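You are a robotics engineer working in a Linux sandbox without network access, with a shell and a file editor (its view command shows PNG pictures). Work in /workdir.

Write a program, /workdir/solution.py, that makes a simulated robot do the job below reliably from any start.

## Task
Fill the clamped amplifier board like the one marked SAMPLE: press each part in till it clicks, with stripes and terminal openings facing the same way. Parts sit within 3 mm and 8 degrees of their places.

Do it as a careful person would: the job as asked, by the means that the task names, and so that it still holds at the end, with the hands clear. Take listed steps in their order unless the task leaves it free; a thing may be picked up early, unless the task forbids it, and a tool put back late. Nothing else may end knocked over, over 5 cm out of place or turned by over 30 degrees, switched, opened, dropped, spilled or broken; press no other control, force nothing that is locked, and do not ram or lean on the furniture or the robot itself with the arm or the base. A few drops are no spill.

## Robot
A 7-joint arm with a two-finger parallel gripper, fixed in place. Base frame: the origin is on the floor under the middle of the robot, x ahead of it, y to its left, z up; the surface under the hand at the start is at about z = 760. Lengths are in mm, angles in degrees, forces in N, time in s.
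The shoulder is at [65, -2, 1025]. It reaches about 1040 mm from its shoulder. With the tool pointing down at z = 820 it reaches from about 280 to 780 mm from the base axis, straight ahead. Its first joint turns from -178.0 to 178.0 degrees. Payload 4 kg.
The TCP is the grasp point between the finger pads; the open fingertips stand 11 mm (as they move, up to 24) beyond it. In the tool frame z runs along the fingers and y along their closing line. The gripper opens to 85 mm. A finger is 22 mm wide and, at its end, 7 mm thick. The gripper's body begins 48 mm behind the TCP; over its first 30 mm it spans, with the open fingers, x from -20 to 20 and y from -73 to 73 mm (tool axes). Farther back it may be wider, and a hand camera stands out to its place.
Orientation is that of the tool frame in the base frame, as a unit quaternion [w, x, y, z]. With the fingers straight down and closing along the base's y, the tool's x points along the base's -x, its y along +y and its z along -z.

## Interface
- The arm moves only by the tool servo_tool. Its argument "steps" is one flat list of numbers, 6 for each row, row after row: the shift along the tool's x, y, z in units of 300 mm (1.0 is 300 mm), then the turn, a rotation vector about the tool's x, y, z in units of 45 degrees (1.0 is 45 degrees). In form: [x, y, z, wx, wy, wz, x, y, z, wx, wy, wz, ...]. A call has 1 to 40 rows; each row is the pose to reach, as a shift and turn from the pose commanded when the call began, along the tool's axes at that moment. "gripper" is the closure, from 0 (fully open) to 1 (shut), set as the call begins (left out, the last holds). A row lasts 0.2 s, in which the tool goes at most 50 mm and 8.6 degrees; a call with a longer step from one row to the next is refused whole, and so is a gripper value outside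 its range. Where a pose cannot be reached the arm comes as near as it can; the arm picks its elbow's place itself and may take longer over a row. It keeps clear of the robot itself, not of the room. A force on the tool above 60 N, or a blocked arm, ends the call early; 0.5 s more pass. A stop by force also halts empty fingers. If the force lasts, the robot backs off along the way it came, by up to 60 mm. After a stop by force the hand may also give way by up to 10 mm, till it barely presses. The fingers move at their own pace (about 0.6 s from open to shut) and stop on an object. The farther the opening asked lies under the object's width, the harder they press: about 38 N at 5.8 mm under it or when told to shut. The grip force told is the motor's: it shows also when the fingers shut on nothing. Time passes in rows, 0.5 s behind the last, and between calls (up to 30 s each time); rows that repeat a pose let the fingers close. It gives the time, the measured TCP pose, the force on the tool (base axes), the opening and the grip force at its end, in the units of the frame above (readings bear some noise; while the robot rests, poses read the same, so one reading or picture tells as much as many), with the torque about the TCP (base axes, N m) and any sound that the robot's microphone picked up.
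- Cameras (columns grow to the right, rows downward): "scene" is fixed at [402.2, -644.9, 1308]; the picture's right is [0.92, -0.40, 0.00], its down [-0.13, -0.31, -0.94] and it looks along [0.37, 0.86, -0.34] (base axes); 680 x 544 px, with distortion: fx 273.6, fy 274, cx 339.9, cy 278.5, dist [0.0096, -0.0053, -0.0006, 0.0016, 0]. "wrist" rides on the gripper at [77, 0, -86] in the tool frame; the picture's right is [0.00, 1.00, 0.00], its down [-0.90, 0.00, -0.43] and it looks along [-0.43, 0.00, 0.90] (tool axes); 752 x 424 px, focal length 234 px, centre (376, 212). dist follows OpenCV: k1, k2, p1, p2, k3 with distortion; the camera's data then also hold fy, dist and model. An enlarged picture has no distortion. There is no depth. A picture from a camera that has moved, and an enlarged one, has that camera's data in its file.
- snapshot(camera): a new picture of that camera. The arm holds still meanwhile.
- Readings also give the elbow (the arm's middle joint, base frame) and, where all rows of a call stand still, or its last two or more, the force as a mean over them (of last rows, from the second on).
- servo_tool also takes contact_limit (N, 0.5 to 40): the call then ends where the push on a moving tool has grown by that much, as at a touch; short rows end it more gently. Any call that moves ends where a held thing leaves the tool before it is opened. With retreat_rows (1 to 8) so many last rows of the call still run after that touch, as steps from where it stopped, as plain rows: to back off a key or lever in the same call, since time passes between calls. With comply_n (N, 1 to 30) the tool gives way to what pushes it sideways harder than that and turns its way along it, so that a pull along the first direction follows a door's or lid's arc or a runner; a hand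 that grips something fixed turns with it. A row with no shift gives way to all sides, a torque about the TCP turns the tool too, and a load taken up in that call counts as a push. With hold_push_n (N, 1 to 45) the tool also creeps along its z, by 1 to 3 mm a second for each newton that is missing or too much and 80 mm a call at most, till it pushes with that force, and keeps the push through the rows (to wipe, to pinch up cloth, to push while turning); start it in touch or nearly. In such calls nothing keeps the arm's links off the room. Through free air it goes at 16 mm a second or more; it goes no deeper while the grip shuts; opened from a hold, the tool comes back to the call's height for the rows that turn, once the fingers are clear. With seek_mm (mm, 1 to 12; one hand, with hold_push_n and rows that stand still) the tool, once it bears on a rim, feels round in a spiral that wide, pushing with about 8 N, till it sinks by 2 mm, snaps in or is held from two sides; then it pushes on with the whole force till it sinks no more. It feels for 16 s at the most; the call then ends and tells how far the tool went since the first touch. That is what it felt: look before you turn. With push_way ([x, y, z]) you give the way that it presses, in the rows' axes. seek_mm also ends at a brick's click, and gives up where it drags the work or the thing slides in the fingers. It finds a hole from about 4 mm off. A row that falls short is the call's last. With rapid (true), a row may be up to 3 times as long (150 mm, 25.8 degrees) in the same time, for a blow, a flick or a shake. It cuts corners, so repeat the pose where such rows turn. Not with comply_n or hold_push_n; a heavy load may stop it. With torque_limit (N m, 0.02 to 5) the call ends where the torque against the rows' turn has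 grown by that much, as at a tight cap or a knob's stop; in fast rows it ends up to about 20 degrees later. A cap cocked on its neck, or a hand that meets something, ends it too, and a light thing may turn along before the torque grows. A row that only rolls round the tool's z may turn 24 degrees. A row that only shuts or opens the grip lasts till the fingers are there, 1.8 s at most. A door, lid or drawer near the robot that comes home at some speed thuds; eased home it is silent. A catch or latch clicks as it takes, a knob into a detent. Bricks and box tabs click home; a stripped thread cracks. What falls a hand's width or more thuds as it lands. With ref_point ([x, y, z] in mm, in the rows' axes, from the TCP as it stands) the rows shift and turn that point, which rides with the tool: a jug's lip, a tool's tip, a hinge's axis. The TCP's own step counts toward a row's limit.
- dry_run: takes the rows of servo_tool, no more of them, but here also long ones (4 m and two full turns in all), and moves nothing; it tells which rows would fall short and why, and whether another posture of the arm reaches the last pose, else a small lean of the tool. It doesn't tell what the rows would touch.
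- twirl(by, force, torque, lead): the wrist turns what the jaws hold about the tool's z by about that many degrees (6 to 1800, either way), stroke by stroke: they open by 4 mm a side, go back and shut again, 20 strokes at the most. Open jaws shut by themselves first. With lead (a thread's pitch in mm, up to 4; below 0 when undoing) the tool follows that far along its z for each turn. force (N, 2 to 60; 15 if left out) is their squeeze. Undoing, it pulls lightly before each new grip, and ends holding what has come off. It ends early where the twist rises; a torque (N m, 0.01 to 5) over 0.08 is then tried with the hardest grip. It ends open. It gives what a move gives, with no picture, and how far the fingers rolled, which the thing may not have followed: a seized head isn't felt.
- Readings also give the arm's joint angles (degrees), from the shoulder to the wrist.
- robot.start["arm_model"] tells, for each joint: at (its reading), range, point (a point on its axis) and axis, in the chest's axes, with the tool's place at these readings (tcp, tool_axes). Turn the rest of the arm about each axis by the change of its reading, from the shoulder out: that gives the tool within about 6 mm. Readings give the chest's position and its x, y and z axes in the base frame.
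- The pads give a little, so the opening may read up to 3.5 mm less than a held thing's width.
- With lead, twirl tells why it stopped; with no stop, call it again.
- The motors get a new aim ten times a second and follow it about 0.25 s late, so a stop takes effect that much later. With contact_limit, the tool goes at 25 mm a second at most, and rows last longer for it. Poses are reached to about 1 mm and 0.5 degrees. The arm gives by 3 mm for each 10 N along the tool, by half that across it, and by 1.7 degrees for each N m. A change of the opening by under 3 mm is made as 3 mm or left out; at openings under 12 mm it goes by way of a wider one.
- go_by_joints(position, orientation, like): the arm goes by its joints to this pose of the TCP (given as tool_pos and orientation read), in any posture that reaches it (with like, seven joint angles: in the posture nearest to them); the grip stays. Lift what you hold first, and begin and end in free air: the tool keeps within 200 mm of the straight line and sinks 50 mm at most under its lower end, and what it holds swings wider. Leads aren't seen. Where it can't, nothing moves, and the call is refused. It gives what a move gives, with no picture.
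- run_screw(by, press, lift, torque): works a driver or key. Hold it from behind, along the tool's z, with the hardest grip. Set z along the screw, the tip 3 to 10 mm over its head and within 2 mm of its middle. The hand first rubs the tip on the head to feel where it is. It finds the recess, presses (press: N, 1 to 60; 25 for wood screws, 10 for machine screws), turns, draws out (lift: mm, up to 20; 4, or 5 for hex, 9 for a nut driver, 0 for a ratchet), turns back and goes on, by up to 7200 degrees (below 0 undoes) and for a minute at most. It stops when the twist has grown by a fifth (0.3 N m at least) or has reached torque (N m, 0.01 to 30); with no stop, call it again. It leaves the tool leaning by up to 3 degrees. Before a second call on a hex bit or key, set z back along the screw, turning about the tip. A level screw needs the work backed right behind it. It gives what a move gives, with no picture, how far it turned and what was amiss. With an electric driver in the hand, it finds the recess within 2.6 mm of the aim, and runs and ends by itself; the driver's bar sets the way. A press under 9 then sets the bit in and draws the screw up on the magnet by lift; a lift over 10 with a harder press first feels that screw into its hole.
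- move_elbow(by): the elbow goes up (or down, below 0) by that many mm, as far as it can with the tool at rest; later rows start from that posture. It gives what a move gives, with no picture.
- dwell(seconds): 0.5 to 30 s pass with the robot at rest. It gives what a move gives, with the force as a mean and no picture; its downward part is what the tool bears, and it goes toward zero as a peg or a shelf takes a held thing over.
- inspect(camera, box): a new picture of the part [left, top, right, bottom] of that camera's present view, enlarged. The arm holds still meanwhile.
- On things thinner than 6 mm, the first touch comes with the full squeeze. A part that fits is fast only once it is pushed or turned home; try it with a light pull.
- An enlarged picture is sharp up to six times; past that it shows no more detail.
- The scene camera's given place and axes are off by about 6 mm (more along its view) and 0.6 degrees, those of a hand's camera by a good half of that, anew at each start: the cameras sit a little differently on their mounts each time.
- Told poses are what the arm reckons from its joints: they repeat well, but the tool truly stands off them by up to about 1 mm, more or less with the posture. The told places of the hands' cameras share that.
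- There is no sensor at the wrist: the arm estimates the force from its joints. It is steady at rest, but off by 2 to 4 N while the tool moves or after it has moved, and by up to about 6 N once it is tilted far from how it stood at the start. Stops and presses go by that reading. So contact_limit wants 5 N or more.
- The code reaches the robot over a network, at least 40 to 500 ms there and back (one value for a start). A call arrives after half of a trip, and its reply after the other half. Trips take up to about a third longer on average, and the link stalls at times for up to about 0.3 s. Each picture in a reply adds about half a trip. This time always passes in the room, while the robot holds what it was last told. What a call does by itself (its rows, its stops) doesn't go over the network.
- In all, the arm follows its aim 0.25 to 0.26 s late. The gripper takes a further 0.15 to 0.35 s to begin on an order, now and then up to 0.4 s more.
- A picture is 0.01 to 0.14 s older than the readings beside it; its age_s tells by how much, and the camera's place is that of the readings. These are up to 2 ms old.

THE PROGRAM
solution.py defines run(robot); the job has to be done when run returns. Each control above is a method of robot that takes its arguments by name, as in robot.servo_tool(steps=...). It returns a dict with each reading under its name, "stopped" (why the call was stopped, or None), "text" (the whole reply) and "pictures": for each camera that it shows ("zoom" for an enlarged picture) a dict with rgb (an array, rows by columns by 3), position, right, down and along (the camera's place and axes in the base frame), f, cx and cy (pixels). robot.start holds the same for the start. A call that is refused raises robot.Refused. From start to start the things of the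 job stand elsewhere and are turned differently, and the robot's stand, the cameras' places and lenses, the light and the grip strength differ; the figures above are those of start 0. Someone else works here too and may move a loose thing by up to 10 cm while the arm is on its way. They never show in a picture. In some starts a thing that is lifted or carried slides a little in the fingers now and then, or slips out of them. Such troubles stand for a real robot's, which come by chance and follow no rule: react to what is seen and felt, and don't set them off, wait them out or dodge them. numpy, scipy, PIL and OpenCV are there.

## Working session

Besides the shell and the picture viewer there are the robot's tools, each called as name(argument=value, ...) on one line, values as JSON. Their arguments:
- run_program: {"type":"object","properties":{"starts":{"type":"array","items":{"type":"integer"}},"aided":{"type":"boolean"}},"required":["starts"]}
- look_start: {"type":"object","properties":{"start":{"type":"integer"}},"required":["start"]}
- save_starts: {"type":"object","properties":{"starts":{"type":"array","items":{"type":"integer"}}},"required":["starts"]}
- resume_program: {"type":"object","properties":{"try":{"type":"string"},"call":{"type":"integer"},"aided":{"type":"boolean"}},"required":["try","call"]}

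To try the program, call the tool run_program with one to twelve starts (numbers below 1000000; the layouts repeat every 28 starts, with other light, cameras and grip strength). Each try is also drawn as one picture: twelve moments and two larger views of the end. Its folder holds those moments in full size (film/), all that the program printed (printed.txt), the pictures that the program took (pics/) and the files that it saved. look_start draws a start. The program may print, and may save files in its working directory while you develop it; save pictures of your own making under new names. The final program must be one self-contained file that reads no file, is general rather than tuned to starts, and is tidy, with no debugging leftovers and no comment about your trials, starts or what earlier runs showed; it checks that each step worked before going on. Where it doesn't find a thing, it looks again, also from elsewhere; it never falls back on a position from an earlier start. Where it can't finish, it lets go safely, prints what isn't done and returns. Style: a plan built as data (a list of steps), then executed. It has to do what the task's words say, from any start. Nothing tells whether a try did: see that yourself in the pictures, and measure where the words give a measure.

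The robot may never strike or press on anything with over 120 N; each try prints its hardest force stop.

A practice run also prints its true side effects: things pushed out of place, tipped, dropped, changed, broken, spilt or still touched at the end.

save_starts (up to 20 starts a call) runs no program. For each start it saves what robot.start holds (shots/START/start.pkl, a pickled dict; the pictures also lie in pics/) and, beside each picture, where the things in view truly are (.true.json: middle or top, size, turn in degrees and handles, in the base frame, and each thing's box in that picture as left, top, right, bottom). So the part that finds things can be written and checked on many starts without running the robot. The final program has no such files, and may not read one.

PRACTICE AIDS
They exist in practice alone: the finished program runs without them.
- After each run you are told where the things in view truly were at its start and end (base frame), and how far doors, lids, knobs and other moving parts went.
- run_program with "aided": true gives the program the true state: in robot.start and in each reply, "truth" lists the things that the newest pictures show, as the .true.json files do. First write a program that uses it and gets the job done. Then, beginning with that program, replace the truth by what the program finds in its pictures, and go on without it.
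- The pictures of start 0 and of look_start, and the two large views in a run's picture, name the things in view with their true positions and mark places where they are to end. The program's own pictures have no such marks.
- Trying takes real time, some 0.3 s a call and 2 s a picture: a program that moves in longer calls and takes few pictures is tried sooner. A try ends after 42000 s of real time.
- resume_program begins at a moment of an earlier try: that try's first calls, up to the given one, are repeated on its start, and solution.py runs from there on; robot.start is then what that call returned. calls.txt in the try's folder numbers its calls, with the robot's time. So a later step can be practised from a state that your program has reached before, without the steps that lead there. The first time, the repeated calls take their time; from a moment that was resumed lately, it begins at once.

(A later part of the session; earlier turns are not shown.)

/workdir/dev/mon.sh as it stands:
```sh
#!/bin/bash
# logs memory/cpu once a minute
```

```bash
cd /workdir && cat src/p8_job.py
```

```text
# ---------------------------------------------------------------- carrying out a move

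HOVER = 20.0
PUSH = 45.0
SHAFT = 10.0


def frame_size(kind):
    """How many mm round a part a close picture takes in."""
    return 0.6 * kind.size.max() + 14


def viewing_side(part, turn):
    """From where, relative to a part, the camera best sees its pins or its front."""
    kind, erect = part.kind, abs(part.pose.R[2, 2]) > 0.7
    front = heading(part.pose.R @ ((X if kind.round else -Y) if erect else -Z))
    return about(Z, front + turn) @ [115 if kind.round and kind.pin and not erect else 80, 0, 165]


def shows_pins(part, views):
    """Whether a lying part's underside faces one of the cameras, or a standing one was seen from all round."""
    underside = -part.pose.R[:, 2]
    if abs(underside[2]) > 0.7:
        return len(views) > 2 or part.kind is not RELAY
    return any(unit(view.pose.p - part.centre) @ underside > 0.1 for view in views)


class Transfer:
    """One planned move of one part, from reaching for it to letting go."""

    def __init__(self, job, part, seat):
        self.job, self.hand, self.arm, self.part, self.kind = job, job.hand, job.arm, part, part.kind
        self.planner = job.planner(part, seat)
        self.move, self.grip, self.target = self.planner.plan(part)
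        self.hold = self.clicks = None
        self.steps = [self.reach, self.take, *[self.loosen] * job.bench.may_hold(part), self.bring,
                      getattr(self, self.move.name), self.release]

    @property
    def tool(self):
        """The tool's pose that puts the part on its target."""
        return self.target @ self.hold.inv()

    def shun(self, reason):
        self.job.shunned.append(self.grip.tool)
        return Trouble(f"the {self.kind.name} {reason}")

    def reach(self):
        """Goes over the part and makes sure that it still lies there."""
        part, kind = self.part, self.kind
        self.arm.raise_elbow()
        self.hand.travel(self.grip.tool.shifted(30 * self.grip.up), gripper=closure(self.grip.opening))
        view = self.hand.picture(part.centre, frame_size(kind))
        spin = 0.01 if kind.round and abs(part.pose.R[2, 2]) > 0.9 else 3
        pose = refine(kind.fine, part.pose, [view], (1.5, 1.5, 0.05, 0.01, 0.01, spin), pivot=kind.middle)[0]
        shift = pose @ kind.middle - part.centre
        if judge(kind, [pose], [view])[1][0] < 0.2 or np.linalg.norm(shift) > 2.5:
            raise self.shun("is no longer where it was")
        self.grip.tool = self.grip.tool.shifted(shift)
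        self.part = self.job.replace(part, Part(kind, part.pose.shifted(shift), origin=part.origin))

    def take(self):
        if self.arm.lower(self.grip.tool, limit=7, up=self.grip.up) > 2 and self.arm.touched:
            raise self.shun("has something in the fingers' way")
        self.arm.run([self.arm.aim], gripper=1.0)
        if not min(self.kind.size) - 3.5 < self.arm.opening < self.grip.width + 2.5:
            raise self.shun("is not between the fingers")
        hold = self.arm.pose.inv() @ self.part.pose
        R = self.kind.squared(hold.R, Y)
        self.hold = Pose(hold @ self.kind.middle * [1, 0, 1] - R @ self.kind.middle, R)
        self.grip.width = self.arm.opening
        self.hand.load, self.hand.obstacles = self.hold @ self.kind.cloud, self.planner.reliefs[6]

    def loosen(self):
        """Draws the pins out of the foam, which is light and would come along with a part that is wedged in it."""
        start, foot = self.arm.aim, np.r_[self.part.centre[:2], self.hand.bench.foam.p[2]]
        levers = self.planner.levers(self.part, start, self.grip.width, 24)
        for way in levers if self.part.upright else [[], *levers]:
            self.arm.run(way)
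            before, top = self.hand.picture(foot, 40), self.arm.aim
            self.arm.rise(8)
            if not foam_came_along(before, self.hand.picture(foot + 7 * Z, 40), foot):
                break
            self.arm.run([top.shifted(height * Z) for height in (6, 4, 2)] + way[::-2] + [start])
        else:
            self.hold = self.hand.load = None
            raise self.shun("is stuck in the foam")
        self.arm.move(start.shifted(18 * Z))
        if self.move.name != "insert":
            self.job.see_foam()
            self.planner = self.job.planner(self.part, self.planner.seat)
            self.choose_target()

    def choose_target(self):
        self.target = self.planner.target(self.kind, self.move, self.grip.width, self.hold)
        if not self.target:
            raise Trouble(f"the {self.kind.name} sits badly in the fingers")

    def check_hold(self):
        """Sees how the part sits in the fingers; returns whether that is much as it was thought to."""
        if abs(self.arm.opening - self.grip.width) > 3.5:
            raise Trouble(f"the {self.kind.name} has slipped in the fingers")
        if self.move.name == "lay":
            return True
        view = self.hand.picture(self.arm.pose @ self.hold @ self.kind.middle, frame_size(self.kind))
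        before, self.hold = self.hold, fit_in_hand(self.kind, self.hold, view)
        return angle_between(before, self.hold) < 6 and np.linalg.norm(before.p - self.hold.p) < 4

    def bring(self):
        """Carries the part over its target, choosing that anew if the part sits otherwise than planned."""
        self.arm.rise(10)
        for _ in range(3):
            self.hand.travel(self.tool.shifted(HOVER * Z))
            if self.check_hold():
                return
            if not self.planner.fits(self.kind, self.move, self.grip.width, self.hold, self.target):
                self.choose_target()
        raise Trouble(f"the {self.kind.name} does not sit still in the fingers")

    def lay(self):
        self.arm.lower(self.tool, past=4, limit=5)

    def trials(self, gap):
        """Tool poses round the planned one, likeliest first, in which the pins may find the slot."""
        step = 0.8 if self.kind in FUSES else 1.5
        if self.part.blind:
            alongs, turns, doubt, count = (0,), np.arange(-90, 90, 11.25), 25, 64
        else:
            alongs, turns, doubt, count = (0, step, -step), range(-36, 37, 12), 12 if self.kind.round else 1, 24
        options = sorted(product(alongs, (0, 0.9, -0.9, 1.8, -1.8, 2.7, -2.7), turns),
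                         key=lambda option: np.linalg.norm([option[0] / 0.8, option[1], wrap(option[2], 90) / doubt]))
        for along, across, turn in options[:count if self.kind.round else 15]:
            for flip in (0, 180) if self.part.blind else (0,):
                goal = self.target @ Pose([along, across, 0], about(Z, turn + flip)) @ self.hold.inv()
                if self.planner.has_room(goal.shifted((gap + 1) * Z), self.grip.width, 1) and self.planner.reachable(goal):
                    yield goal
                    break

    def stand(self):
        """Lets the pins into the slot: they are in if they go all the way, or well deeper than beside it."""
        if not self.kind.pin:
            return self.lay()
        gap = release_gap(self.kind, self.target, self.tool, self.grip.width)
        goals, touches, deep = list(self.trials(gap)), [], max(1.2, gap + 0.3)
        while goals:
            goal = goals.pop(0)
            self.arm.move(goal.shifted(8.5 * Z))
            left = self.arm.lower(goal, past=1 - gap, limit=5)
            if left < deep:
                return
            if left > PIN + 2:
                break
            self.arm.rise(4)
            deep = max(deep, min(left - 2, 3.2))
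            goals[:0] = [earlier for height, earlier in touches if height < deep]
            touches = [touch for touch in [*touches, (left, goal)] if touch[0] >= deep]
        raise Trouble(f"the pins of the {self.kind.name} do not find the slot")

    def insert(self):
        """Feels for the holes and presses the part in."""
        self.clicks, entry = self.arm.clicks, self.kind.pin or SHAFT
        for turn in (0, 8, -8, 16, -16) if self.kind.round else (0, 0):
            goal = self.target @ Pose(R=about(Z, turn)) @ self.hold.inv()
            self.arm.move(goal.shifted((entry + 3) * Z))
            self.arm.lower(goal, past=3)
            if self.arm.clicks <= self.clicks:
                self.arm.seek(PUSH)
            if self.arm.clicks > self.clicks:
                self.arm.run([self.arm.aim.shifted(-0.7 * Z)])
                return
            self.check_hold()
            if ((self.arm.pose @ self.hold).p - self.target.p)[2] < 0.55 * entry:
                return
            self.arm.rise(12)
        raise Trouble(f"the {self.kind.name} does not find its holes")

    def release(self):
        self.arm.open_to(max(self.arm.opening + 8, 12.5))
        self.hold = self.hand.load = None
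        self.arm.rise(np.clip(self.hand.table + TRAVEL - self.arm.aim.p[2], 25, 120))

    def give_up(self):
        """Lets go. A part that is still held is first put back, or stood in a slot if it was taken upright."""
        if self.hold and self.arm.opening > 1.5:
            self.move, self.target = self.planner.parking(self.part, self.grip.width, self.hold)
            self.arm.rise(10)
            self.hand.travel(self.tool.shifted(HOVER * Z))
            try:
                getattr(self, self.move.name)()
            except Trouble:
                self.lay()
            self.part = self.job.replace(self.part, Part(self.kind, self.target))
        self.release()


# ---------------------------------------------------------------- the job


class Job:
    """What is known of the bench and the parts, and the steps that fill the board."""

    def __init__(self, robot):
        self.hand = Hand(robot)
        self.arm = self.hand.arm
        self.seats, self.fitted, self.parts, self.slots, self.shunned, self.setbacks = {}, {}, [], [], [], []
        self.model = self.clutter = self.transfer = None
        self.silent = set()

    @property
    def bench(self):
        return self.hand.bench

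    @property
    def known(self):
        return [*self.parts, *self.fitted.values()]

    def relief(self, without=None):
        relief = Relief(self.bench.board, np.maximum(self.bench.relief.heights, self.clutter.heights))
        relief.add_block(Box(self.model, [-120, -95, 0], [120, 75, 36]))
        for block in self.bench.pots:
            relief.add_block(block)
        for part in self.known:
            if part is not without:
                relief.add_part(part)
        return relief

    def planner(self, part, seat=None):
        return Planner(self.arm.kinematics, self.bench, self.relief(part), self.slots, self.shunned, seat)

    def replace(self, old, new):
        self.parts = [part for part in [*self.parts, new] if part and part is not old]
        self.hand.obstacles = self.relief().grown(7)
        return new

    def measure_bench(self):
        self.model = self.hand.learn_bench()

    def read_sample(self):
        views = self.hand.look_over(self.model)
        self.model = locate_sample(views, self.model)
        readings = {place: read_place(views, self.model, place)[0] for place in PLACES}
        if np.median([match for _, match, _, _ in readings.values()]) < 0.35:
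            raise Trouble("the sample cannot be made out")
        self.seats = {place: (kind, seat) for place, (_, _, kind, seat) in readings.items()}

    def missing(self):
        """The kinds of the parts that are neither fitted nor known to lie anywhere."""
        kinds = [kind for place, (kind, _) in self.seats.items() if place not in self.fitted]
        for part in self.parts:
            kinds.remove(part.kind)
        return kinds

    def note_clutter(self, views, before, leads=()):
        self.clutter = clutter_relief(self.bench, views, [*self.parts, *leads], before)
        self.replace(None, None)

    def still_there(self, part, views):
        kind, near = part.kind, nearest(views, part.centre)
        pose = refine(kind.fine, part.pose, near, (1, 1, 0.5, 0.01, 0.01, 2), pivot=kind.middle)[0]
        return len(near) < 2 or judge(kind, [pose], near)[1][0] > LIKELY

    def search(self, wide):
        """Surveys the table, forgets the parts that have gone and finds those that are still wanted."""
        views = self.hand.survey(wide)
        self.parts = [part for part in self.parts if self.still_there(part, views)]
        corners = ((-160, self.bench.edge), (620, 250)) if wide else ((-50, self.bench.edge), (540, 190))
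        leads = self.bench.find(self.missing(), views, *corners, self.known)
        clutter = self.clutter
        self.note_clutter(views, clutter, [lead for lead in leads if lead.score > SURE])
        for lead in leads:
            if lead.kind in self.missing() and not any(map(lead.overlaps, self.known)):
                with suppress(Trouble):
                    part = lead if lead.score > SURE else self.study(lead)
                    if part and part.score > 0.52 and not any(map(part.overlaps, self.known)):
                        self.parts.append(part)
        self.note_clutter(views, clutter)
        for view in sorted(views, key=lambda view: -np.linalg.norm(view.pose.p - self.bench.foam.p)):
            self.note_slots(view)

    def find_parts(self):
        self.search(wide=False)
        if self.missing():
            self.search(wide=True)

    def study(self, part):
        """The part as close pictures show it, or None if it is not there."""
        kind, bench = part.kind, self.bench
        views, best = [], part
        for turn in (40, -40, 180, 90):
            if len(views) < 2 or not (best.upright or shows_pins(best, views)):
                eye = viewing_side(best, turn if len(views) < 2 else 0)
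            else:
                eye = viewing_side(part, turn)
            views.append(self.hand.look(part.centre, part.centre + eye, frame_size(kind)))
            if len(views) > 1:
                options = [bench.polish(kind, [part.pose], views, bool(part.origin))]
                if not part.origin or options[0].score < SURE:
                    options.append(bench.climb(kind, *bench.guesses(kind, part.centre, views)[1:], views))
                best = max(options, key=lambda option: option.score)
                if (part.origin == "stand" and best.upright or shows_pins(best, views)) and (best.score > SURE or len(views) > 2):
                    break
        if best.score < 0.42:
            return None
        align(views, best)
        best = bench.polish(kind, [best.pose], views, bool(part.origin))
        if kind is CHOKE and best.upright:
            R = part.pose.R if part.origin == "stand" else bench.foam.R @ about(Z, 90)
            best.put(Pose(best.pose.p, rot(shortest_turn(R[:, 2], best.pose.R[:, 2])) @ R))
        return Part(kind, best.pose, best.score, part.origin if best.upright == part.upright else None)

    def see_foam(self):
        """Where the foam now lies, with the parts on it, and its open slots."""
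        before = self.bench
        view = self.hand.look_at_foam()
        shift = self.bench.foam @ before.foam.inv()
        self.slots = [(shift @ middle, length) for middle, length in self.slots]
        self.note_slots(view)
        for part in self.parts:
            if before.on_foam(part.centre):
                part.put(shift @ part.pose)

    def note_slots(self, view):
        fresh = find_slots(view, self.bench.foam)
        self.slots = fresh + [(middle, length) for middle, length in self.slots
                              if not view.shows(middle + circle(length / 2 + 5, 8), 4).all()
                              and all(np.linalg.norm(middle - other) > 12 for other, _ in fresh)]

    def setbacks_of(self, part):
        return sum(np.linalg.norm(part.centre - spot) < 12 for spot in self.setbacks)

    def awkwardness(self, part):
        """Parts on the board and the foam come first, as they are in the way; then those with room round them.

        Wedged parts come last, since freeing them may tip the foam and let its neighbours slip under it.
        """
        setbacks = self.setbacks_of(part)
        if self.bench.may_hold(part):
            return setbacks + 5 + part.blind
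        if part.origin or self.bench.on_board(part.centre):
            return setbacks - 3
        if self.bench.on_foam(part.centre):
            return setbacks - 2 + (not part.upright)
        around = part.centre + np.vstack([circle(part.kind.width / 2 + gap, 24) for gap in (6, 12, 20)])
        return setbacks + (self.relief(part).at(around) > self.bench.table + 2).mean() + (part.kind in FUSES)

    def order(self):
        """The places that are still empty, in the order in which their parts are best taken."""
        empty, places = [place for place in self.seats if place not in self.fitted], []
        for part in sorted(self.parts, key=self.awkwardness):
            places.append(next(place for place in empty if self.seats[place][0] is part.kind and place not in places))
        return places + [place for place in empty if place not in places]

    def locate(self, kind):
        """The handiest part of that kind, freshly seen; if it has gone, the table is searched again."""
        for search in (False, True):
            if search:
                self.find_parts()
            part = min((part for part in self.parts if part.kind is kind), key=self.awkwardness, default=None)
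            if part and part.origin != "stand":
                self.see_foam()
            if part and self.setbacks_of(part) and not self.bench.on_foam(part.centre):
                self.note_clutter(self.hand.look_round(part.centre), self.clutter)
            if part and self.replace(part, seen := self.study(part)):
                return seen
        raise Trouble(f"no {kind.name} is to be found")

    def fill(self, place):
        """Brings a part to its place, by way of the foam if it first has to be turned upright."""
        kind, seat = self.seats[place]
        for _ in range(7):
            part = self.locate(kind)
            self.setbacks.append(part.centre)
            self.transfer = transfer = Transfer(self, part, seat)
            for step in transfer.steps:
                step()
            self.transfer = None
            self.setbacks.pop()
            moved = Part(kind, transfer.target, origin=transfer.move.name)
            if transfer.move.name == "insert":
                self.fitted[place] = moved
                self.replace(transfer.part, None)
                if self.arm.clicks <= transfer.clicks:
                    self.silent.add(place)
                    self.press(place)
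                return
            self.replace(transfer.part, moved)
        raise Trouble(f"the {kind.name} does not come upright")

    def press(self, place):
        """Pushes a part home from above with the shut fingers."""
        part, clicks = self.fitted[place], self.arm.clicks
        tool = self.planner(part).pressing(part)
        self.hand.travel(tool.shifted(HOVER * Z), gripper=1.0)
        self.arm.lower(tool, past=4)
        if self.arm.clicks <= clicks and self.arm.touched:
            self.arm.push(PUSH)
        if self.arm.clicks > clicks:
            self.silent.discard(place)
        self.arm.rise(60)

    def press_home(self):
        """While a click is missing, presses the parts once more, beginning with those that stayed silent."""
        for place in sorted(self.fitted, key=lambda place: place not in self.silent):
            if self.arm.clicks < len(self.fitted):
                self.press(place)

    def check_board(self):
        """Compares the board with the sample; places that clearly differ count as empty again."""
        views = self.hand.look_over(self.bench.board)
        for place in list(self.fitted):
            wanted_kind, wanted_seat = self.seats[place]
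            options = read_place(views, self.bench.board, place)
            if not any(kind is wanted_kind and angle_between(seat, wanted_seat) < 90
                       and match > 0.15 and evidence >= options[0][0] - 0.2 * abs(options[0][0])
                       for evidence, match, kind, seat in options):
                del self.fitted[place]

    def recover(self):
        """Frees the hand after a step has gone wrong, and finds out what has become of the part in work."""
        transfer, self.transfer = self.transfer, None
        setbacks = (Trouble, self.hand.robot.Refused)
        for _ in range(2):
            with suppress(*setbacks):
                if transfer:
                    transfer.give_up()
            with suppress(*setbacks):
                self.hand.get_clear()
            if self.hand.load is None:
                break
        self.hand.load = None
        with suppress(*setbacks):
            if transfer and not self.replace(transfer.part, self.study(transfer.part)):
                self.find_parts()


def execute(job, plan):
    """Works through a list of (name, action) steps, giving each a second try; returns whether all were done."""
    done = True
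    for name, action in plan:
        for _ in range(2):
            try:
                action()
                break
            except (Trouble, job.hand.robot.Refused) as trouble:
                print(f"{name}: {trouble}")
                job.recover()
        else:
            done = False
    return done


def run(robot):
    job = Job(robot)
    preparation = [("measure the bench", job.measure_bench), ("read the sample", job.read_sample),
                   ("find the parts", job.find_parts)]
    if all(execute(job, [step]) for step in preparation):
        for _ in range(4):
            plan = [(f"fit {place.name}", partial(job.fill, place)) for place in job.order()]
            if plan:
                execute(job, plan + [("check the board", job.check_board)])
        execute(job, [("press all parts home", job.press_home)])
    job.recover()
    empty = [place.name for place in PLACES if place not in job.fitted]
    if empty:
        print("not done, still empty: " + ", ".join(empty))
    if job.arm.clicks < len(job.fitted):
        print(f"not done: {len(job.fitted) - job.arm.clicks} of the fitted parts did not click")
    elif not empty:
        print("all parts have clicked in")
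```

```bash
cd /workdir && cat dev/off.py dev/rp.py dev/trace.py dev/log.sh dev/tr.sh dev/shots.py dev/raw.py dev/ed.py dev/build.sh dev/mon.sh
```

```text
# offline job from a dumped state
import pickle, glob, os, sys, time
for f in sorted(glob.glob('/workdir/src/p*.py')): exec(compile(open(f).read(), f, 'exec'))
exec(open('/workdir/dev/load.py').read())
np.set_printoptions(suppress=True, linewidth=200, precision=1)
class FakeRobot:
    class Refused(Exception): pass
    def __init__(s, start): s.start = pickle.load(open(f'/workdir/shots/{start % 28}/start.pkl', 'rb'))
def offjob(n, start, call=None):
    job = Job(FakeRobot(start))
    if call is None: call = min(pickle.load(open(glob.glob(f'/workdir/runs/{n:03d}_start{start}')[0] + '/state.pkl', 'rb'))['states'])
    load_state(job, n, start, call); return job
def desc(job, p): return f"{p.kind.name} {(job.bench.foam.inv() @ p.centre).round()} tilt {angle(p.pose.R[:, 2], Z):.0f}"
def dry(job, verbose=True):
    fails = []
    for rnd in range(3):
        fails = []
        for place in job.order():
            kind, seat = job.seats[place]; line = ''
            cands = [p for p in job.parts if p.kind is kind]
            if not cands: fails.append(f'{kind.name} missing'); continue
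            line = desc(job, min(cands, key=job.awkwardness)) + ':'; t0 = time.time()
            try:
                for _ in range(7):
                    part = min((p for p in job.parts if p.kind is kind), key=job.awkwardness); job.setbacks.append(part.centre)
                    move, grip, target = job.planner(part, seat).plan(part); job.setbacks.pop()
                    line += f' {move.name}{"*" * job.bench.may_hold(part)}({angle(grip.tool.R[:, 2], -Z):.0f},{grip.merit:.2f})'
                    moved = Part(kind, target, origin=move.name)
                    if move.name == 'insert': job.fitted[place] = moved; job.replace(part, None); job.planner(moved).pressing(moved); break
                    job.replace(part, moved)
                else: raise Trouble('loop')
            except Trouble as e: line += f' FAIL {e}'; fails.append(line)
            if verbose: print(rnd, place.name, line, f'{time.time() - t0:.0f}s', flush=True)
        if not fails: break
    return fails
exec(open('/workdir/dev/ds.py').read())
for f in sorted(glob.glob('/workdir/src/p[6-8]*.py')): exec(compile(open(f).read(),f,'exec'))
class Run:
    def __init__(s,n,start=None):
        s.dir=sorted(glob.glob(f'/workdir/runs/{n:03d}_start{start if start is not None else "*"}'))[0]; s.start=int(s.dir.split('start')[-1])
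        s.S=pickle.load(open(s.dir+'/state.pkl','rb')); s.files=sorted(glob.glob(s.dir+'/pics/*_zoom.png'),key=lambda f:int(os.path.basename(f).split('_')[0]))
        s.calls=[p['call'] for p in s.S['pics']]; s.board=Pose(*s.S['board']); s.files=s.files[-len(s.calls):]
        s.kin=Kinematics(pickle.load(open(f'/workdir/shots/{s.start%28}/start.pkl','rb')))
    def bench(s,call): return Bench(s.board,Pose(*s.S['pics'][s.calls.index(call)]['foam']),s.S['edge'])
    def view(s,call):
        i=s.calls.index(call); e=s.S['pics'][i]; pic=json.load(open(s.files[i][:-3]+'json')); pic['rgb']=cv2.imread(s.files[i])[...,::-1].copy()
        v=View(pic,Pose(*s.S['fix']),s.S['balance']); b=s.bench(call); v.target=e['target']
        return v.furnish(b.blocks+b.pots+hand_boxes(v.tool,e['opening']),e['target'])
    def before(s,call,n): return [s.view(c) for c in [c for c in s.calls if c<=call][-n:]]
def ov(view,kind,pose,size=330):
    img = np.clip(view.rgb[..., ::-1], 0, 255).astype('u1').copy()
    e = kind.fine.edges; way = unit(pose.inv() @ view.pose.p - e[:, :3]); sh, _ = edge_sight(e, lambda c: (way * c).sum(1))
    for u, v in view.project(pose @ e[sh, :3]): cv2.circle(img, (int(u), int(v)), 1, (0, 255, 0), -1)
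    c = pose @ kind.middle; u, v = view.project(c); h = (kind.size.max()*.5+9) * view.scale(c)
    return cv2.warpAffine(img, np.array([[size / 2 / h, 0, size / 2 - u * size / 2 / h], [0, size / 2 / h, size / 2 - v * size / 2 / h]]), (size, size))


# ---- development tracing
import resource as _res, fcntl as _fc, ctypes as _ct, time as _t, pickle as _pk, traceback as _tb
np.set_printoptions(suppress=True, linewidth=200, precision=1)
_S = dict(calls=0, pics=[], t0=_t.time(), job=None, shots=[], time=0)
_LOG = open('log.txt', 'w')
def _log(*a): print(f"[{_S['calls']} {_S['time']:.0f}s]", *a, file=_LOG, flush=True)
_T = {}
class _Stop(BaseException): pass
class _Robot:
    def __init__(s, r): s._r = r; s.start = r.start; s.Refused = r.Refused
    def __getattr__(s, n):
        f = getattr(s._r, n)
        def g(**k):
            _S['calls'] += 1
            t = _t.time(); rep = f(**k); _T[n[:4]] = _T.get(n[:4], 0) + _t.time() - t; _S['truth'] = rep.get('truth') or _S.get('truth')
            _S['last'] = rep; _S['time'] = rep.get('time_s', _S['time'])
            if rep.get('heard') and not (rep['heard'] == 'snap' and ('seek_mm' in k or 'hold_push_n' in k)): _log('HEARD', rep['heard'])
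            if rep.get('stopped') and 'contact_limit' not in k and 'seek_mm' not in k: _log('STOP', n, rep['stopped'], [v for q, v in rep.items() if q.startswith('stopped in')], rep.get('joint angles'))
            return rep
        return g
def _crop(view, kind, pose, text, size=200):
    img = np.clip(view.rgb[..., ::-1], 0, 255).astype('u1').copy()
    e = kind.fine.edges; way = unit(pose.inv() @ view.pose.p - e[:, :3]); sh, _ = edge_sight(e, lambda c: (way * c).sum(1))
    P = pose @ e[sh, :3]; P = P[~view.hidden(P)]
    for u, v in view.project(P): cv2.circle(img, (int(u), int(v)), 1, (0, 255, 0), -1)
    c = pose @ kind.middle; u, v = view.project(c); h = frame_size(kind) * .85 * view.scale(c)
    im = cv2.warpAffine(img, np.array([[size / 2 / h, 0, size / 2 - u * size / 2 / h], [0, size / 2 / h, size / 2 - v * size / 2 / h]]), (size, size))
    cv2.putText(im, f"{_S['calls']} {text}", (2, 12), 0, .42, (0, 255, 255), 1); _S['shots'].append(im)
def _wrap(owner, name, after):
    f = getattr(owner, name) if owner else globals()[name]
    def g(*a, **k):
        r = f(*a, **k); after(r, *a, **k); return r
    g.__name__ = name
    setattr(owner, name, g) if owner else globals().__setitem__(name, g)
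def _pic(v, h, target, half):
    _S['view'] = v; _S['views'] = (_S.get('views', []) + [v])[-3:]
    _S['pics'].append(dict(call=_S['calls'], target=target, opening=h.arm.opening, foam=h.bench and (h.bench.foam.p, h.bench.foam.R)))
_wrap(Hand, 'picture', _pic)
def _pose(p):
    b = _S['job'].bench; q = b.foam.inv() @ p.centre
    return f"{p.kind.name} at {q} tilt {angle(p.pose.R[:, 2], Z):.0f} score {p.score:.2f}"
def _err(kind, pose, R=np.eye(3)):
    c = pose @ ((kind.height - kind.pin) / 2 * Z); T = [t for t in _S.get('truth') or [] if 'centre' in t and np.linalg.norm(np.array(t['centre']) - c) < 15]
    if not T: return ''
    t = min(T, key=lambda t: np.linalg.norm(np.array(t['centre']) - c))
    return f" ERR {R.T @ (c - t['centre'])} yaw {wrap(heading(pose.R[:, 0]) - t['yaw'], 360 if kind.keyed else 180):.0f} tilt {t.get('tilt', 0)}"
def _study(r, job, part):
    _log('study', _pose(r) if r else f'NOT FOUND {_pose(part)}', f'moved {np.linalg.norm(r.centre - part.centre):.1f} {angle_between(r.pose, part.pose):.0f}' + _err(r.kind, r.pose) if r else '')
    p = r or part
    for v in _S['views'][-2:]: _crop(v, p.kind, p.pose, f'study {p.score if r else -1:.2f}')
_wrap(Job, 'study', _study)
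_wrap(Job, '__init__', lambda r, job, robot: _S.update(job=job))
_wrap(Job, 'find_parts', lambda r, job: _log('found', len(job.parts), 'missing', [k.name for k in job.missing()], 'low', [_pose(p) for p in job.parts if p.score < .55]))
_wrap(Job, 'see_foam', lambda r, job: _log('foam', job.bench.board.inv() @ job.bench.foam.p, round(heading((job.bench.board.inv() @ job.bench.foam).R[:, 0]), 1), 'slots', len(job.slots)))
def _rp(r, views, frame, place):
    _S['rp'] = _S.get('rp', '') + f" {place.name}:{r[0][2].name[0]}{'-' * int(r[0][3].R[0, 0] < 0)}{10 * r[0][1]:.0f}" + (f"/{100 * (1 - r[1][0] / r[0][0]):.0f}" if len(r) > 1 else '')
_wrap(None, 'read_place', _rp)
for _n in ('read_sample', 'check_board'): _wrap(Job, _n, lambda r, job: _log('sample', _S.pop('rp', ''), 'fitted', len(job.fitted), 'clicks', job.arm.clicks))
def _plan(r, t, *a):
    _S['centre'] = t.part.centre; g = t.grip; _log(f'PLAN {t.move.name} {t.kind.name} lean {angle(g.tool.R[:, 2], -Z):.0f} w {g.width:.1f} open {g.opening:.1f} merit {g.merit:.2f}')
_wrap(Transfer, '__init__', _plan)
_judge = judge
def judge(kind, poses, views):
    r = _judge(kind, poses, views); _S['judged'] = (poses, r); return r
def _reach(r, t):
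    poses, (ev, m) = _S['judged']; _crop(_S['view'], t.kind, poses[0], f'hover {m[0]:.2f}')
    _log(f'  hover match {m[0]:.2f} shift', t.part.centre - _S['centre'], 'J', t.arm.joints.round())
_wrap(Transfer, 'reach', _reach)
_wrap(Transfer, 'take', lambda r, t: _log('  took', t.arm.opening, 'F', _S['last']['force']))
def _inhand(r, kind, hold, view):
    _S.setdefault('hands', []).append((_S['calls'], kind.name, (hold.p, hold.R), _S.get('truth')))
    _log(f'  in hand match shift', r @ kind.middle - hold @ kind.middle, 'turn', rotvec(r.R @ hold.R.T)[1].round(), _err(kind, view.tool @ r, view.tool.R)); _crop(view, kind, view.tool @ r, 'hand')
_wrap(None, 'fit_in_hand', _inhand)
_wrap(None, 'foam_came_along', lambda r, *a: _log('  foam came along', r, 'tilt %.0f' % angle(_S['job'].arm.aim.R[:, 2], -Z), _S['job'].arm.opening))
_wrap(Arm, 'lower', lambda r, a, *b, **k: _log(f'  lower left {r:.1f}', 'touch' if _S['last']['stopped'] else '', 'Fz', _S['last']['force'][2], _S['last'].get('heard') or ''))
_wrap(Arm, 'seek', lambda r, a, f, **k: _log('  seek', _S['last'].get('the tool went since the first touch'), _S['last'].get('heard'), (_S['last']['stopped'] or '')[15:70], 'Fz', _S['last']['force'][2]))
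_wrap(Transfer, 'insert', lambda r, t: _log('  INSERTED', t.kind.name, t.arm.clicks, 'off', t.hand.bench.board.R.T @ (t.arm.pose.p - t.tool.p)))
_wrap(Arm, 'push', lambda r, a, f: _log('  push', _S['last'].get('heard'), _S['last']['force'], a.clicks))
_settle = Arm.settle
def _st(a): _S.setdefault('settle', []).append(np.r_[a.samples, a.pose.p - a.aim.p]); _settle(a)
Arm.settle = _st
def _cap():
    if len(_S['troubles']) >= CAP: raise _Stop
_pp = lambda p: (p.p, p.R)
def _dump(job):
    pt = lambda p: (p.kind.name, _pp(p.pose), p.score, p.origin); h = job.hand
    if _S.get('cl') is not job.clutter: _S['cl'] = job.clutter; _S['cln'] = f"clutter{_S['calls']}.npz"; np.savez_compressed(_S['cln'], job.clutter.heights)
    _S.setdefault('states', {})[_S['calls']] = dict(parts=[pt(p) for p in job.parts], fitted={k.name: pt(p) for k, p in job.fitted.items()}, silent=[p.name for p in job.silent],
        seats={k.name: (v[0].name, _pp(v[1])) for k, v in job.seats.items()}, slots=job.slots, model=_pp(job.model), foam=_pp(job.bench.foam), clutter=_S['cln'], bias=job.arm.bias, shunned=[_pp(p) for p in job.shunned])
_fill, _planner = Job.fill, Job.planner
def _f(job, place): _dump(job); _log('==', place.name); _fill(job, place)
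def _p(job, part, seat=None): _dump(job); return _planner(job, part, seat)
Job.fill, Job.planner = _f, _p
CAP = 14
_Trouble_init = Trouble.__init__
def _ti(s, *a): _Trouble_init(s, *a); _S['troubles'] = _S.get('troubles', []) + [f"{_S['calls']}:{a[0]}"]; _log('TROUBLE', *a, 'J', _S['job'].arm.joints.round()); _cap()
Trouble.__init__ = _ti
_run = run
def run(robot):
    try: _run(_Robot(robot))
    except _Stop: pass
    except Exception: print(_tb.format_exc()[-900:])
    job = _S['job']; L = _S['shots']
    for k in range(0, len(L), 35):
        G = L[k:k + 35]; G += [0 * G[0]] * (-len(G) % 7)
        cv2.imwrite(f'shots{k // 35}.jpg', np.vstack([np.hstack(G[i:i + 7]) for i in range(0, len(G), 7)]))
    pk = lambda p: (p.p, p.R)
    if job.bench: _pk.dump(dict(pics=_S['pics'], states=_S.get('states'), hands=_S.get('hands'), settle=_S.get('settle'), fix=pk(job.hand.correction), balance=job.hand.balance, board=pk(job.bench.board), edge=job.bench.edge), open('state.pkl', 'wb'))
    print('END fitted', len(job.fitted), 'real s', round(_t.time() - _S['t0']), {k: round(v) for k, v in _T.items()}, 'troubles', len(_S.get('troubles', [])), 'MB', _res.getrusage(0).ru_maxrss // 1024, 'cpu', round(_t.process_time()))
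_LOCK = open('/tmp/heavy.lock', 'w')
_wrap(Hand, 'survey', lambda r, *a: _fc.flock(_LOCK, _fc.LOCK_EX))
_search = Job.search
def _se(job, wide):
    try: _search(job, wide)
    finally: _ct.CDLL('libc.so.6').malloc_trim(0); _fc.flock(_LOCK, _fc.LOCK_UN)
Job.search = _se
#!/bin/bash
# log.sh RUN from to : condensed log
awk -v a=$2 -v b=$3 '{c=substr($1,2)+0; if(c>=a&&c<=b)print}' /workdir/runs/$1*/log.txt | grep -v -e ' foam \[' -e ' took' -e STOP -e 'hover match [01]\.[5-9]' -e 'hover match 1' -e 'lower left -\?0\.[0-9]  ' | sed -e 's/ [0-9]*s\]/]/' -e 's/  */ /g' -e 's/\[ /[/g' -e 's/capacitor/cap/' -e 's/terminal block/term/' -e 's/the arm was stopped on its way: //' -e 's/ score / s/' -e 's/ match//' -e 's/ Fz.*//' -e 's/2: it sank.*/sank/' -e '/hover/s/ J .*//' -e 's/lower left/L/' -e 's/ open [0-9.]*//' -e 's/ERR/E/' -e 's/ yaw / y/' -e 's/ tilt / t/g' -e 's/in hand shift/ih/' -e 's/ moved / m/' -e 's/study //' -e 's/ merit / m/' -e 's/INSERTED/INS/' | cut -c1-125
#!/bin/bash
# tr.sh RUN [before] : log lines leading up to each trouble
/workdir/dev/log.sh $1 0 99999 | grep -B${2:-4} -e TROUBLE -e HEARD | sed -e 's/ J \[.*//' -e 's/; the commanded pose.*//' | cut -c1-110
# usage: shots.py RUN regex lo hi  -> /tmp/g.jpg with crops whose log line matches
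import sys,re,glob,cv2,numpy as np
d=sorted(glob.glob(f'/workdir/runs/{sys.argv[1]}*'))[0]; pat=sys.argv[2]; lo,hi=int(sys.argv[3]),int(sys.argv[4]); i=0; L=[]; C={}
for line in open(d+'/log.txt'):
    n=2 if '] study' in line else 1 if 'hover match' in line or 'in hand match' in line else 0
    c=int(line[1:].split()[0]) if line[0]=='[' else -1
    for k in range(i,i+n):
        if lo<=c<=hi and re.search(pat,line):
            im=C.setdefault(k//35,cv2.imread(f'{d}/shots{k//35}.jpg')); r,q=divmod(k%35,7); L.append(im[200*r:200*r+200,200*q:200*q+200])
    i+=n
L=L[:35]; L+=[0*L[0]]*(-len(L)%7); cv2.imwrite('/tmp/g.jpg',np.vstack([np.hstack(L[i:i+7]) for i in range(0,len(L),7)]))
# usage: raw.py RUNDIR call call ... -> /tmp/g.jpg of the raw pictures at these inspect calls
import sys,glob,os,cv2,numpy as np
d=sorted(glob.glob(f'/workdir/runs/{sys.argv[1]}*'))[0]
calls=[int(l.split()[0]) for l in open(d+'/calls.txt') if l.strip().endswith('inspect')]
fs=sorted(glob.glob(d+'/pics/*_zoom.png'),key=lambda f:int(os.path.basename(f).split('_')[0]))
L=[]
for c in map(int,sys.argv[2:]):
    c=max(k for k in calls if k<=c); im=cv2.resize(cv2.imread(fs[calls.index(c)]),(466,263),interpolation=cv2.INTER_AREA); cv2.putText(im,str(c),(3,14),0,.5,(0,255,255),1); L.append(im)
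L+=[0*L[0]]*(-len(L)%3); cv2.imwrite('/tmp/g.jpg',np.vstack([np.hstack(L[i:i+3]) for i in range(0,len(L),3)]))
def sub(f,a,b,n=1):
    f='/workdir/'+f; s=open(f).read(); assert s.count(a)>=1,(f,a); open(f,'w').write(s.replace(a,b) if n==0 else s.replace(a,b,n))
def cut(f,a,b,new):
    f='/workdir/'+f; s=open(f).read(); i=s.index(a); j=s.index(b,i) if b else len(s); open(f,'w').write(s[:i]+new+s[j:])
#!/bin/bash
cd /workdir; cat $(ls src/p*.py | LC_ALL=C sort) "$@" > solution.py; python -c "import ast;ast.parse(open('solution.py').read())"
#!/bin/bash
# logs memory/cpu once a minute
```

```bash
cd /workdir && cat src/p1_base.py src/p6_eyes.py
```

```text
from contextlib import suppress
from functools import cache, cached_property, partial
from itertools import islice, product

import cv2
import numpy as np
from scipy import ndimage
from scipy.optimize import least_squares
from scipy.spatial import cKDTree
from scipy.spatial.transform import Rotation

# ---------------------------------------------------------------- geometry

X, Y, Z = np.eye(3)
DOWN = np.diag([-1.0, 1.0, -1.0])


class Trouble(Exception):
    """A step did not work out; the scene has to be looked at afresh."""


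def rot(vector):
    """Rotation matrices from rotation vectors in degrees."""
    return Rotation.from_rotvec(np.radians(vector)).as_matrix()


def rotvec(matrix):
    return np.degrees(Rotation.from_matrix(matrix).as_rotvec())


def about(axis, degrees):
    return rot(np.multiply.outer(degrees, axis))


def unit(v):
    return v / np.maximum(np.linalg.norm(v, axis=-1, keepdims=True), 1e-9)


def wrap(degrees, period=360.0):
    return (degrees + period / 2) % period - period / 2


def heading(v):
    return np.degrees(np.arctan2(v[1], v[0]))


def angle(a, b):
    return np.degrees(np.arccos(np.clip(unit(a) @ unit(b), -1, 1)))


def shortest_turn(a, b):
    """Rotation vector that takes direction a to direction b."""
    return unit(np.cross(a, b)) * angle(a, b)


class Pose:
    """A rigid transform: origin p and axes R."""

    def __init__(self, p=(0, 0, 0), R=np.eye(3)):
        self.p, self.R = np.array(p, float), np.array(R, float)

    def __matmul__(self, other):
        if isinstance(other, Pose):
            return Pose(self.p + self.R @ other.p, self.R @ other.R)
        return np.asarray(other, float) @ self.R.T + self.p

    def inv(self):
        return Pose(-self.R.T @ self.p, self.R.T)

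    def shifted(self, shift):
        return Pose(self.p + shift, self.R)

    def nudged(self, step):
        """Shifted by step[:3] and turned about its own origin by step[3:], both in outer axes."""
        return Pose(self.p + step[:3], rot(step[3:]) @ self.R)

    def at_height(self, z):
        return Pose([*self.p[:2], z], self.R)


def angle_between(a, b):
    """By how many degrees two poses are turned against each other."""
    return np.degrees(np.arccos(np.clip(((a.R * b.R).sum() - 1) / 2, -1, 1)))


def tool_axes(yaw, lean=0.0):
    """Fingers down, camera toward yaw + 180; a positive lean lifts the camera's side."""
    return about(Z, yaw) @ about(Y, lean) @ DOWN


def swing_twist(R):
    """Splits a tool orientation into a tilt (rotation vector) and a yaw."""
    swing = shortest_turn(-Z, R[:, 2])
    return swing, heading((rot(-swing) @ R @ DOWN)[:, 0])


# ---------------------------------------------------------------- arm


class Kinematics:
    """The arm's joint model, for telling beforehand which poses are within easy reach."""

    def __init__(self, start):
        model = start["arm_model"]
        chest = Pose(start["chest position"], np.array(start["chest axes"]).T)
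        self.zero = np.array(model["at"])
        self.low, self.high = np.array(model["range"]).T
        self.points = chest @ model["point"]
        self.axes = unit(np.array(model["axis"]) @ chest.R.T)
        self.tool = chest @ Pose(model["tcp"], rot(rotvec(np.array(model["tool_axes"]).T)))

    def forward(self, joints):
        """The tool's pose and its Jacobian, with turns in degrees."""
        turns = rot(self.axes * (joints - self.zero)[:, None])
        R, p, axes, points = np.eye(3), np.zeros(3), [], []
        for turn, axis, point in zip(turns, self.axes, self.points):
            axes.append(R @ axis)
            points.append(p + R @ point)
            R = R @ turn
            p = points[-1] - R @ point
        tool, axes = Pose(p, R) @ self.tool, np.array(axes)
        return tool, np.hstack([np.radians(np.cross(axes, tool.p - points)), axes]).T

    def follow(self, joints, poses):
        """Joint angles after tracking the poses, and the least margin to a limit on the way."""
        weight = np.array([0.2, 0.2, 0.2, 1, 1, 1])
        joints, margin = np.array(joints, float), np.inf
        for goal in poses:
            for _ in range(12):
                tool, jacobian = self.forward(joints)
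                error = weight * np.r_[goal.p - tool.p, rotvec(goal.R @ tool.R.T)]
                if np.abs(error).max() < 0.1:
                    break
                J = weight[:, None] * jacobian
                inverse = J.T @ np.linalg.inv(J @ J.T + 0.003 * np.eye(6))
                step = inverse @ error
                joints = joints + step * min(1, 25 / np.abs(step).max())
            else:
                return joints, -np.inf
            room = np.minimum(joints - self.low, self.high - joints)
            margin = min(margin, room[:6].min(), joints[3] - 17, joints[5] - 6)
        return joints, min(margin, room[6] - 20)

    def seed(self, pose):
        """A rough elbow-up posture for the pose."""
        azimuth = heading(pose.p)
        return np.array([azimuth, 50, 0, 65, 0, 65, wrap(swing_twist(pose.R)[1] - azimuth + 180)])

    def margin(self, *poses):
        """How many degrees the joints keep from their limits through these poses."""
        first = poses[0]
        joints = self.seed(first)
        return self.follow(joints, poses)[1]


def blend(a, b, laps=0, step=40.0, turn=7.5):
    """Poses along the straight way from a to b, with extra whole turns of the yaw."""
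    (swing_a, yaw_a), (swing_b, yaw_b) = swing_twist(a.R), swing_twist(b.R)
    twist = wrap(yaw_b - yaw_a) + 360 * laps
    turning = abs(twist) + np.linalg.norm(swing_b - swing_a)
    count = int(np.ceil(max(1, np.linalg.norm(b.p - a.p) / step, turning / turn)))
    return [Pose(a.p + t * (b.p - a.p), rot(swing_a + t * (swing_b - swing_a)) @ tool_axes(yaw_a + t * twist))
            for t in np.arange(1, count + 1) / count]


SHORT = "it fell short"


class Arm:
    """Moves the tool along poses given in the base frame.

    `aim` is the pose that was last commanded; `clicks` counts the parts heard to go home, less those that came out.
    """

    def __init__(self, robot):
        self.robot = robot
        self.kinematics = Kinematics(robot.start)
        self.bias, self.clicks, self.touched = np.zeros(3), 0, False
        self.note(robot.start)
        self.aim, self.samples = self.pose, 1

    def note(self, reply):
        w, x, y, z = reply["orientation"]
        self.pose = Pose(reply["tool_pos"] + self.bias, Rotation.from_quat([x, y, z, w]).as_matrix())
        self.joints = np.array(reply["joint angles"])
        self.opening = reply["opening"]
        heard = str(reply.get("heard"))
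        self.clicks += heard.count("snap") + heard.count("click") - heard.count("pop")

    def adjust(self, seen):
        """Takes in the tool's pose as a picture's data tell it, which is finer than the readings."""
        self.bias += 0.1 * (seen.p - self.pose.p)
        self.pose = seen

    def run(self, poses, **options):
        """Runs the poses as rows; returns why that was stopped, or None."""
        for first in range(0, len(poses), 40):
            rows = [self.aim.inv() @ pose for pose in poses[first:first + 40]]
            steps = np.concatenate([np.r_[row.p / 300, rotvec(row.R) / 45] for row in rows])
            reply = self.robot.servo_tool(steps=steps.tolist(), **options)
            self.note(reply)
            self.aim = poses[first + len(rows) - 1]
            if reply["stopped"] or np.linalg.norm(self.aim.p - self.pose.p) > 8:
                self.aim, self.samples = self.pose, 0
                return reply["stopped"] or SHORT
        return None

    def way(self, goal, step=40.0):
        """Rows straight to the goal, turning the way round that the wrist allows."""
        twist = wrap(swing_twist(goal.R)[1] - swing_twist(self.aim.R)[1])
        options = []
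        for laps in (0, -np.sign(twist)):
            rows = blend(self.aim, goal, laps, step)
            joints, margin = self.kinematics.follow(self.joints, rows[:-1:2] + rows[-1:])
            options.append((abs(joints[6]) + 500 * (margin < -30), rows))
            if options[-1][0] < 155:
                break
        return min(options, key=lambda option: option[0])[1]

    def settle(self):
        """In free air the readings tell what pose is commanded."""
        error = np.r_[self.pose.p - self.aim.p, rotvec(self.pose.R @ self.aim.R.T)]
        self.samples = 1 if np.abs(error).max() > 1.6 else min(self.samples + 1, 4)
        self.aim = self.aim.nudged(error / self.samples)

    def move(self, goal, route=None, **options):
        """Goes through free air, straight or by the rows that `route` makes for the goal."""
        for _ in range(2):
            stopped = self.run((route or self.way)(goal) + [goal] * 2, **options)
            if stopped != SHORT:
                break
        if stopped:
            raise Trouble(f"the arm was stopped on its way: {stopped}")
        self.settle()

    def lower(self, goal, past=0.0, limit=6.0, up=Z):
        """Goes down to `past` mm beyond the goal, or to a touch; returns the height left above the goal."""
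        start = (self.aim.p - goal.p) @ up
        heights = np.r_[np.arange(start - 3, 9, -3), np.arange(min(start - 1, 8), -past, -1.0), -past]
        self.touched = bool(self.run([goal.shifted(height * up) for height in heights], contact_limit=limit))
        left = (self.pose.p - goal.p) @ up
        if self.touched:
            self.aim = goal.shifted(left * up)
        return left

    def rise(self, height):
        """Goes straight up, gently at first."""
        steps = [z for z in (2, 5, 10, 18, 30, 55, 80, 110) if z < height] + [height]
        stopped = self.run([self.aim.shifted(z * Z) for z in steps])
        if stopped not in (None, SHORT):
            raise Trouble(f"the arm could not rise: {stopped}")

    def push(self, force):
        """Presses straight on, and at last a little harder still."""
        clicks = self.clicks
        self.run([self.aim] * 10, hold_push_n=force)
        if self.clicks <= clicks:
            self.run([self.aim.shifted(-depth * Z) for depth in (1, 2, 2, 2)])

    def seek(self, force):
        """Feels round for an opening underneath and pushes down into it."""
        self.run([self.aim] * 2, hold_push_n=force, seek_mm=3, push_way=(-self.aim.R[2]).tolist())
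        self.aim, self.samples = self.pose, 0

    def open_to(self, opening):
        self.run([self.aim], gripper=closure(opening))

    def raise_elbow(self):
        if abs(self.joints[2]) > 25:
            self.note(self.robot.move_elbow(by=150))

    def unwind(self, point):
        """Takes up the plain elbow-up posture, with the fingers down at that point."""
        home = Pose(point, tool_axes(heading(point) + 180))
        joints = self.kinematics.follow(self.kinematics.seed(home), [home])[0]
        x, y, z, w = Rotation.from_matrix(home.R).as_quat().tolist()
        self.note(self.robot.go_by_joints(position=home.p.tolist(), orientation=[w, x, y, z], like=joints.tolist()))
        self.aim, self.samples = self.pose, 0


def closure(opening):
    """The gripper's setting for an opening."""
    return float(np.clip(1 - (opening - 0.4) / 85, 0, 1))


# ---------------------------------------------------------------- looking

TRAVEL = 105.0


class Hand:
    """The arm with its camera, moving over the bench; `load` outlines what it holds, in the tool frame."""

    def __init__(self, robot):
        self.robot, self.arm = robot, Arm(robot)
        self.correction, self.balance = Pose(), 1.0
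        self.bench = self.obstacles = self.load = None
        self.table = TABLE_GUESS

    def picture(self, target, half):
        """A picture from where the camera is, enlarged to `half` mm round the target."""
        local = (self.arm.pose @ MOUNT @ self.correction).inv() @ target
        size = np.array([WIDTH, HEIGHT])
        reach = np.round(size / 2 * np.clip(half * FOCAL / max(local[2], 1) / (HEIGHT / 2), 1 / 6, 1))
        middle = np.round(np.clip(local[:2] / max(local[2], 1) * FOCAL + size / 2, reach, size - reach))
        box = np.r_[middle - reach, middle + reach].astype(int).tolist()
        view = View(self.robot.inspect(camera="wrist", box=box)["pictures"]["zoom"], self.correction, self.balance)
        self.arm.adjust(view.tool)
        furniture = self.bench.blocks + self.bench.pots if self.bench else []
        return view.furnish(furniture + hand_boxes(view.tool, self.arm.opening), target)

    def least_height(self, tool):
        """How low the tool may pass there. A load is carried low, so that it cannot fall far."""
        if self.load is None:
            points, gap, floor = np.vstack(undersides(tool.R, 85)) + tool.p, 15, self.table + 60
        else:
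            points = np.vstack([np.vstack(undersides(tool.R, self.arm.opening)) + tool.p, tool @ self.load])
            gap, floor = 7, self.table + 22
        tops = floor if self.obstacles is None else np.maximum(self.obstacles.at(points), floor)
        return tool.p[2] + (tops + gap - points[:, 2]).max()

    def route(self, goal):
        """Rows that go up, over all that is on the way, and down to the goal."""
        step = 38.0 if self.load is None else 22.0
        rows = [self.arm.aim] + self.arm.way(goal, step)
        least = ndimage.maximum_filter1d([self.least_height(row) for row in rows], 3)
        heights, order = np.maximum(least, [row.p[2] for row in rows]), np.arange(len(rows))
        heights = (heights - 0.8 * step * np.abs(order - order[:, None])).max(1)
        rows = [row.at_height(height) for row, height in zip(rows, heights)]
        return blend(self.arm.aim, rows[0], step=step) + rows + blend(rows[-1], goal, step=step)

    def travel(self, goal, **options):
        self.arm.move(goal, self.route, **options)

    def viewpoint(self, target, eye):
        """A tool pose that shows the target from about there, with little turning."""
        outward = unit(eye * [1, 1, 0])
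        present = swing_twist(self.arm.aim.R)[1]
        for retreat in range(0, 200, 20):
            spot = eye + retreat * (0.5 * Z - outward)
            options = []
            for turn, lean, nod in product(range(-180, 180, 30), (0, 15, 30), (0, 15, -15)):
                R = about(np.cross(outward, Z), lean) @ tool_axes(present + turn, nod)
                tool = Pose(spot - R @ MOUNT.p, R)
                x, y, z = (tool @ MOUNT).inv() @ target
                if z > 0 and abs(x) < 1.05 * z and -0.68 * z < y < 0.02 * z:
                    options.append((abs(turn) + 2 * lean + 2 * abs(nod), tool))
            for _, tool in sorted(options, key=lambda option: option[0])[:25]:
                if tool.p[2] > max(self.table + 80, self.least_height(tool) - 3) and self.arm.kinematics.margin(tool) > 8:
                    return tool
        raise Trouble("a place is out of the camera's reach")

    def look(self, target, eye, half):
        self.travel(self.viewpoint(target, eye), gripper=float(self.load is not None))
        return self.picture(target, half)

    def get_clear(self):
        """Rises from wherever the hand is, as far as the arm will go, and unwinds the arm if it is twisted."""
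        arm = self.arm
        arm.rise(np.clip(self.table + TRAVEL - arm.aim.p[2], 15, 120))
        if abs(arm.joints[2]) > 55 or abs(arm.joints[6]) > 165 or arm.joints[5] > 112 or arm.joints[3] < 12:
            home = unit(arm.aim.p * [1, 1, 0]) * 500 + (self.table + 280) * Z
            arm.run(blend(arm.aim, Pose(home, tool_axes(swing_twist(arm.aim.R)[1]))))
            arm.unwind(home)

    def aim_camera(self, eye, turn, lean, roll=0.0):
        """Takes the camera to a point, turned by `turn` from the side away from the robot."""
        R = tool_axes(heading(eye) + 180 + turn, lean) @ about(X, roll)
        goal = Pose(eye - R @ MOUNT.p, R)
        if self.arm.kinematics.margin(goal) < 4:
            return False
        self.arm.move(goal, gripper=0.0)
        return True

    def overview(self):
        """Rough poses of the foam, the board beside it and the sample, from high above."""
        for turn, reach in product((0, -30, 30, -70, 70, -110, 110), (540, 440)):
            azimuth = heading(self.robot.start["tool_pos"]) + turn
            if not self.aim_camera(about(Z, azimuth) @ [reach, 0, self.table + 440], 0, 35):
                continue
            picture = self.robot.snapshot(camera="wrist")["pictures"]["wrist"]
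            self.balance = white_balance(View(picture))
            view = View(picture, balance=self.balance)
            foams = slabs(view, pink, self.table + FOAM_LEVEL, FOAM_SIZE)
            boards = slabs(view, crimson, self.table + BOARD_LEVEL, BOARD_SIZE)
            if foams and len(boards) > 1:
                board, model = sorted(boards, key=lambda pose: np.linalg.norm(pose.p - foams[0].p))[:2]
                return [facing_along(pose, foams[0].p - board.p) for pose in (foams[0], board, model)]
        raise Trouble("the foam and the two boards are not to be seen")

    def learn_bench(self):
        """Measures the camera's mount and the furniture; returns the sample's rough pose."""
        foam, board, model = self.overview()
        views = []
        for turn, lean, roll in ((90, 0, 0), (70, 25, -20), (0, 0, 0), (0, 40, 0), (-20, 20, 25), (-90, 0, 0),
                                 (-90, 45, 0), (-110, -15, 0), (-160, 0, 0)):
            R = tool_axes(heading(board.p) + 180 + turn, lean) @ about(X, roll)
            if self.aim_camera(board.p - 215 * R @ about(Y, -8) @ Z, turn, lean, roll):
                views.append(self.picture(board.p, 105))
        self.correction, board = calibrate(views, board)
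        self.table = board.p[2] - BOARD_LEVEL
        self.bench = Bench(board, foam, -300)
        views = [self.look(foam @ [0, y, 0], foam @ [x, y, 240], 125) for x, y in ((-40, -90), (40, -20))]
        self.bench = Bench(board, self.fit_foam(views, (12, 6, 3, 1.5, 1)), table_edge(board, views))
        self.obstacles = Relief(board, self.table + 60)
        return model.at_height(board.p[2])

    def fit_foam(self, views, reaches):
        return refine(outline(*FOAM_SIZE), self.bench.foam, views, (20, 20, 0.01, 0.01, 0.01, 5), reaches=reaches)[0]

    def look_at_foam(self):
        """Measures anew where the foam lies, from farther off if it has been moved; returns a picture of it."""
        foam, board, edge = self.bench.foam, self.bench.board, self.bench.edge
        view = self.look(foam.p, foam @ [0, 0, 215], 110)
        if (pink(view.rgb) & view.backdrop("table")).sum() > 1500 * view.zoom ** 2:
            for pose in slabs(self.look(foam.p, foam @ [0, -60, 360], 300), pink, foam.p[2], FOAM_SIZE):
                self.bench = Bench(board, facing_along(pose, foam.R[:, 0]), edge)
                view = self.look(pose.p, pose @ [0, 0, 215], 110)
        self.bench = Bench(board, self.fit_foam([view], (12, 5, 2.5, 1.5, 1)), edge)
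        return view

    def look_over(self, board):
        """Pictures of a board with parts on it, from above and from the front."""
        sights = (([-55, 10, 10], [-50, 20, 220]), ([45, 5, 10], [45, 15, 220]),
                  ([20, -20, 10], [45, -135, 170]), ([-70, -20, 10], [-55, -135, 170]))
        return [self.look(board @ target, board @ eye, 80) for target, eye in sights]

    def look_round(self, point):
        """Pictures of what lies about a point, from four sides."""
        return [self.look(point, point + offset, 110) for offset in circle(90, 4, 200)]

    def survey(self, wide):
        """Pictures of all the table round the foam; a wide survey takes in more, and from other places."""
        foam, views = self.bench.foam, []
        xs = (-340, -225, -110, 0, 115, 230) if wide else (-270, -160, -50, 65, 180)
        for row, y in enumerate((-150, -50, 50, 150) if wide else (-120, 0, 120)):
            for x in xs[::1 - 2 * (row % 2)]:
                views.append(self.look(foam @ [0.9 * x, 0.8 * y + 10, -10], foam @ [x, y, 225], 130))
        return views
```

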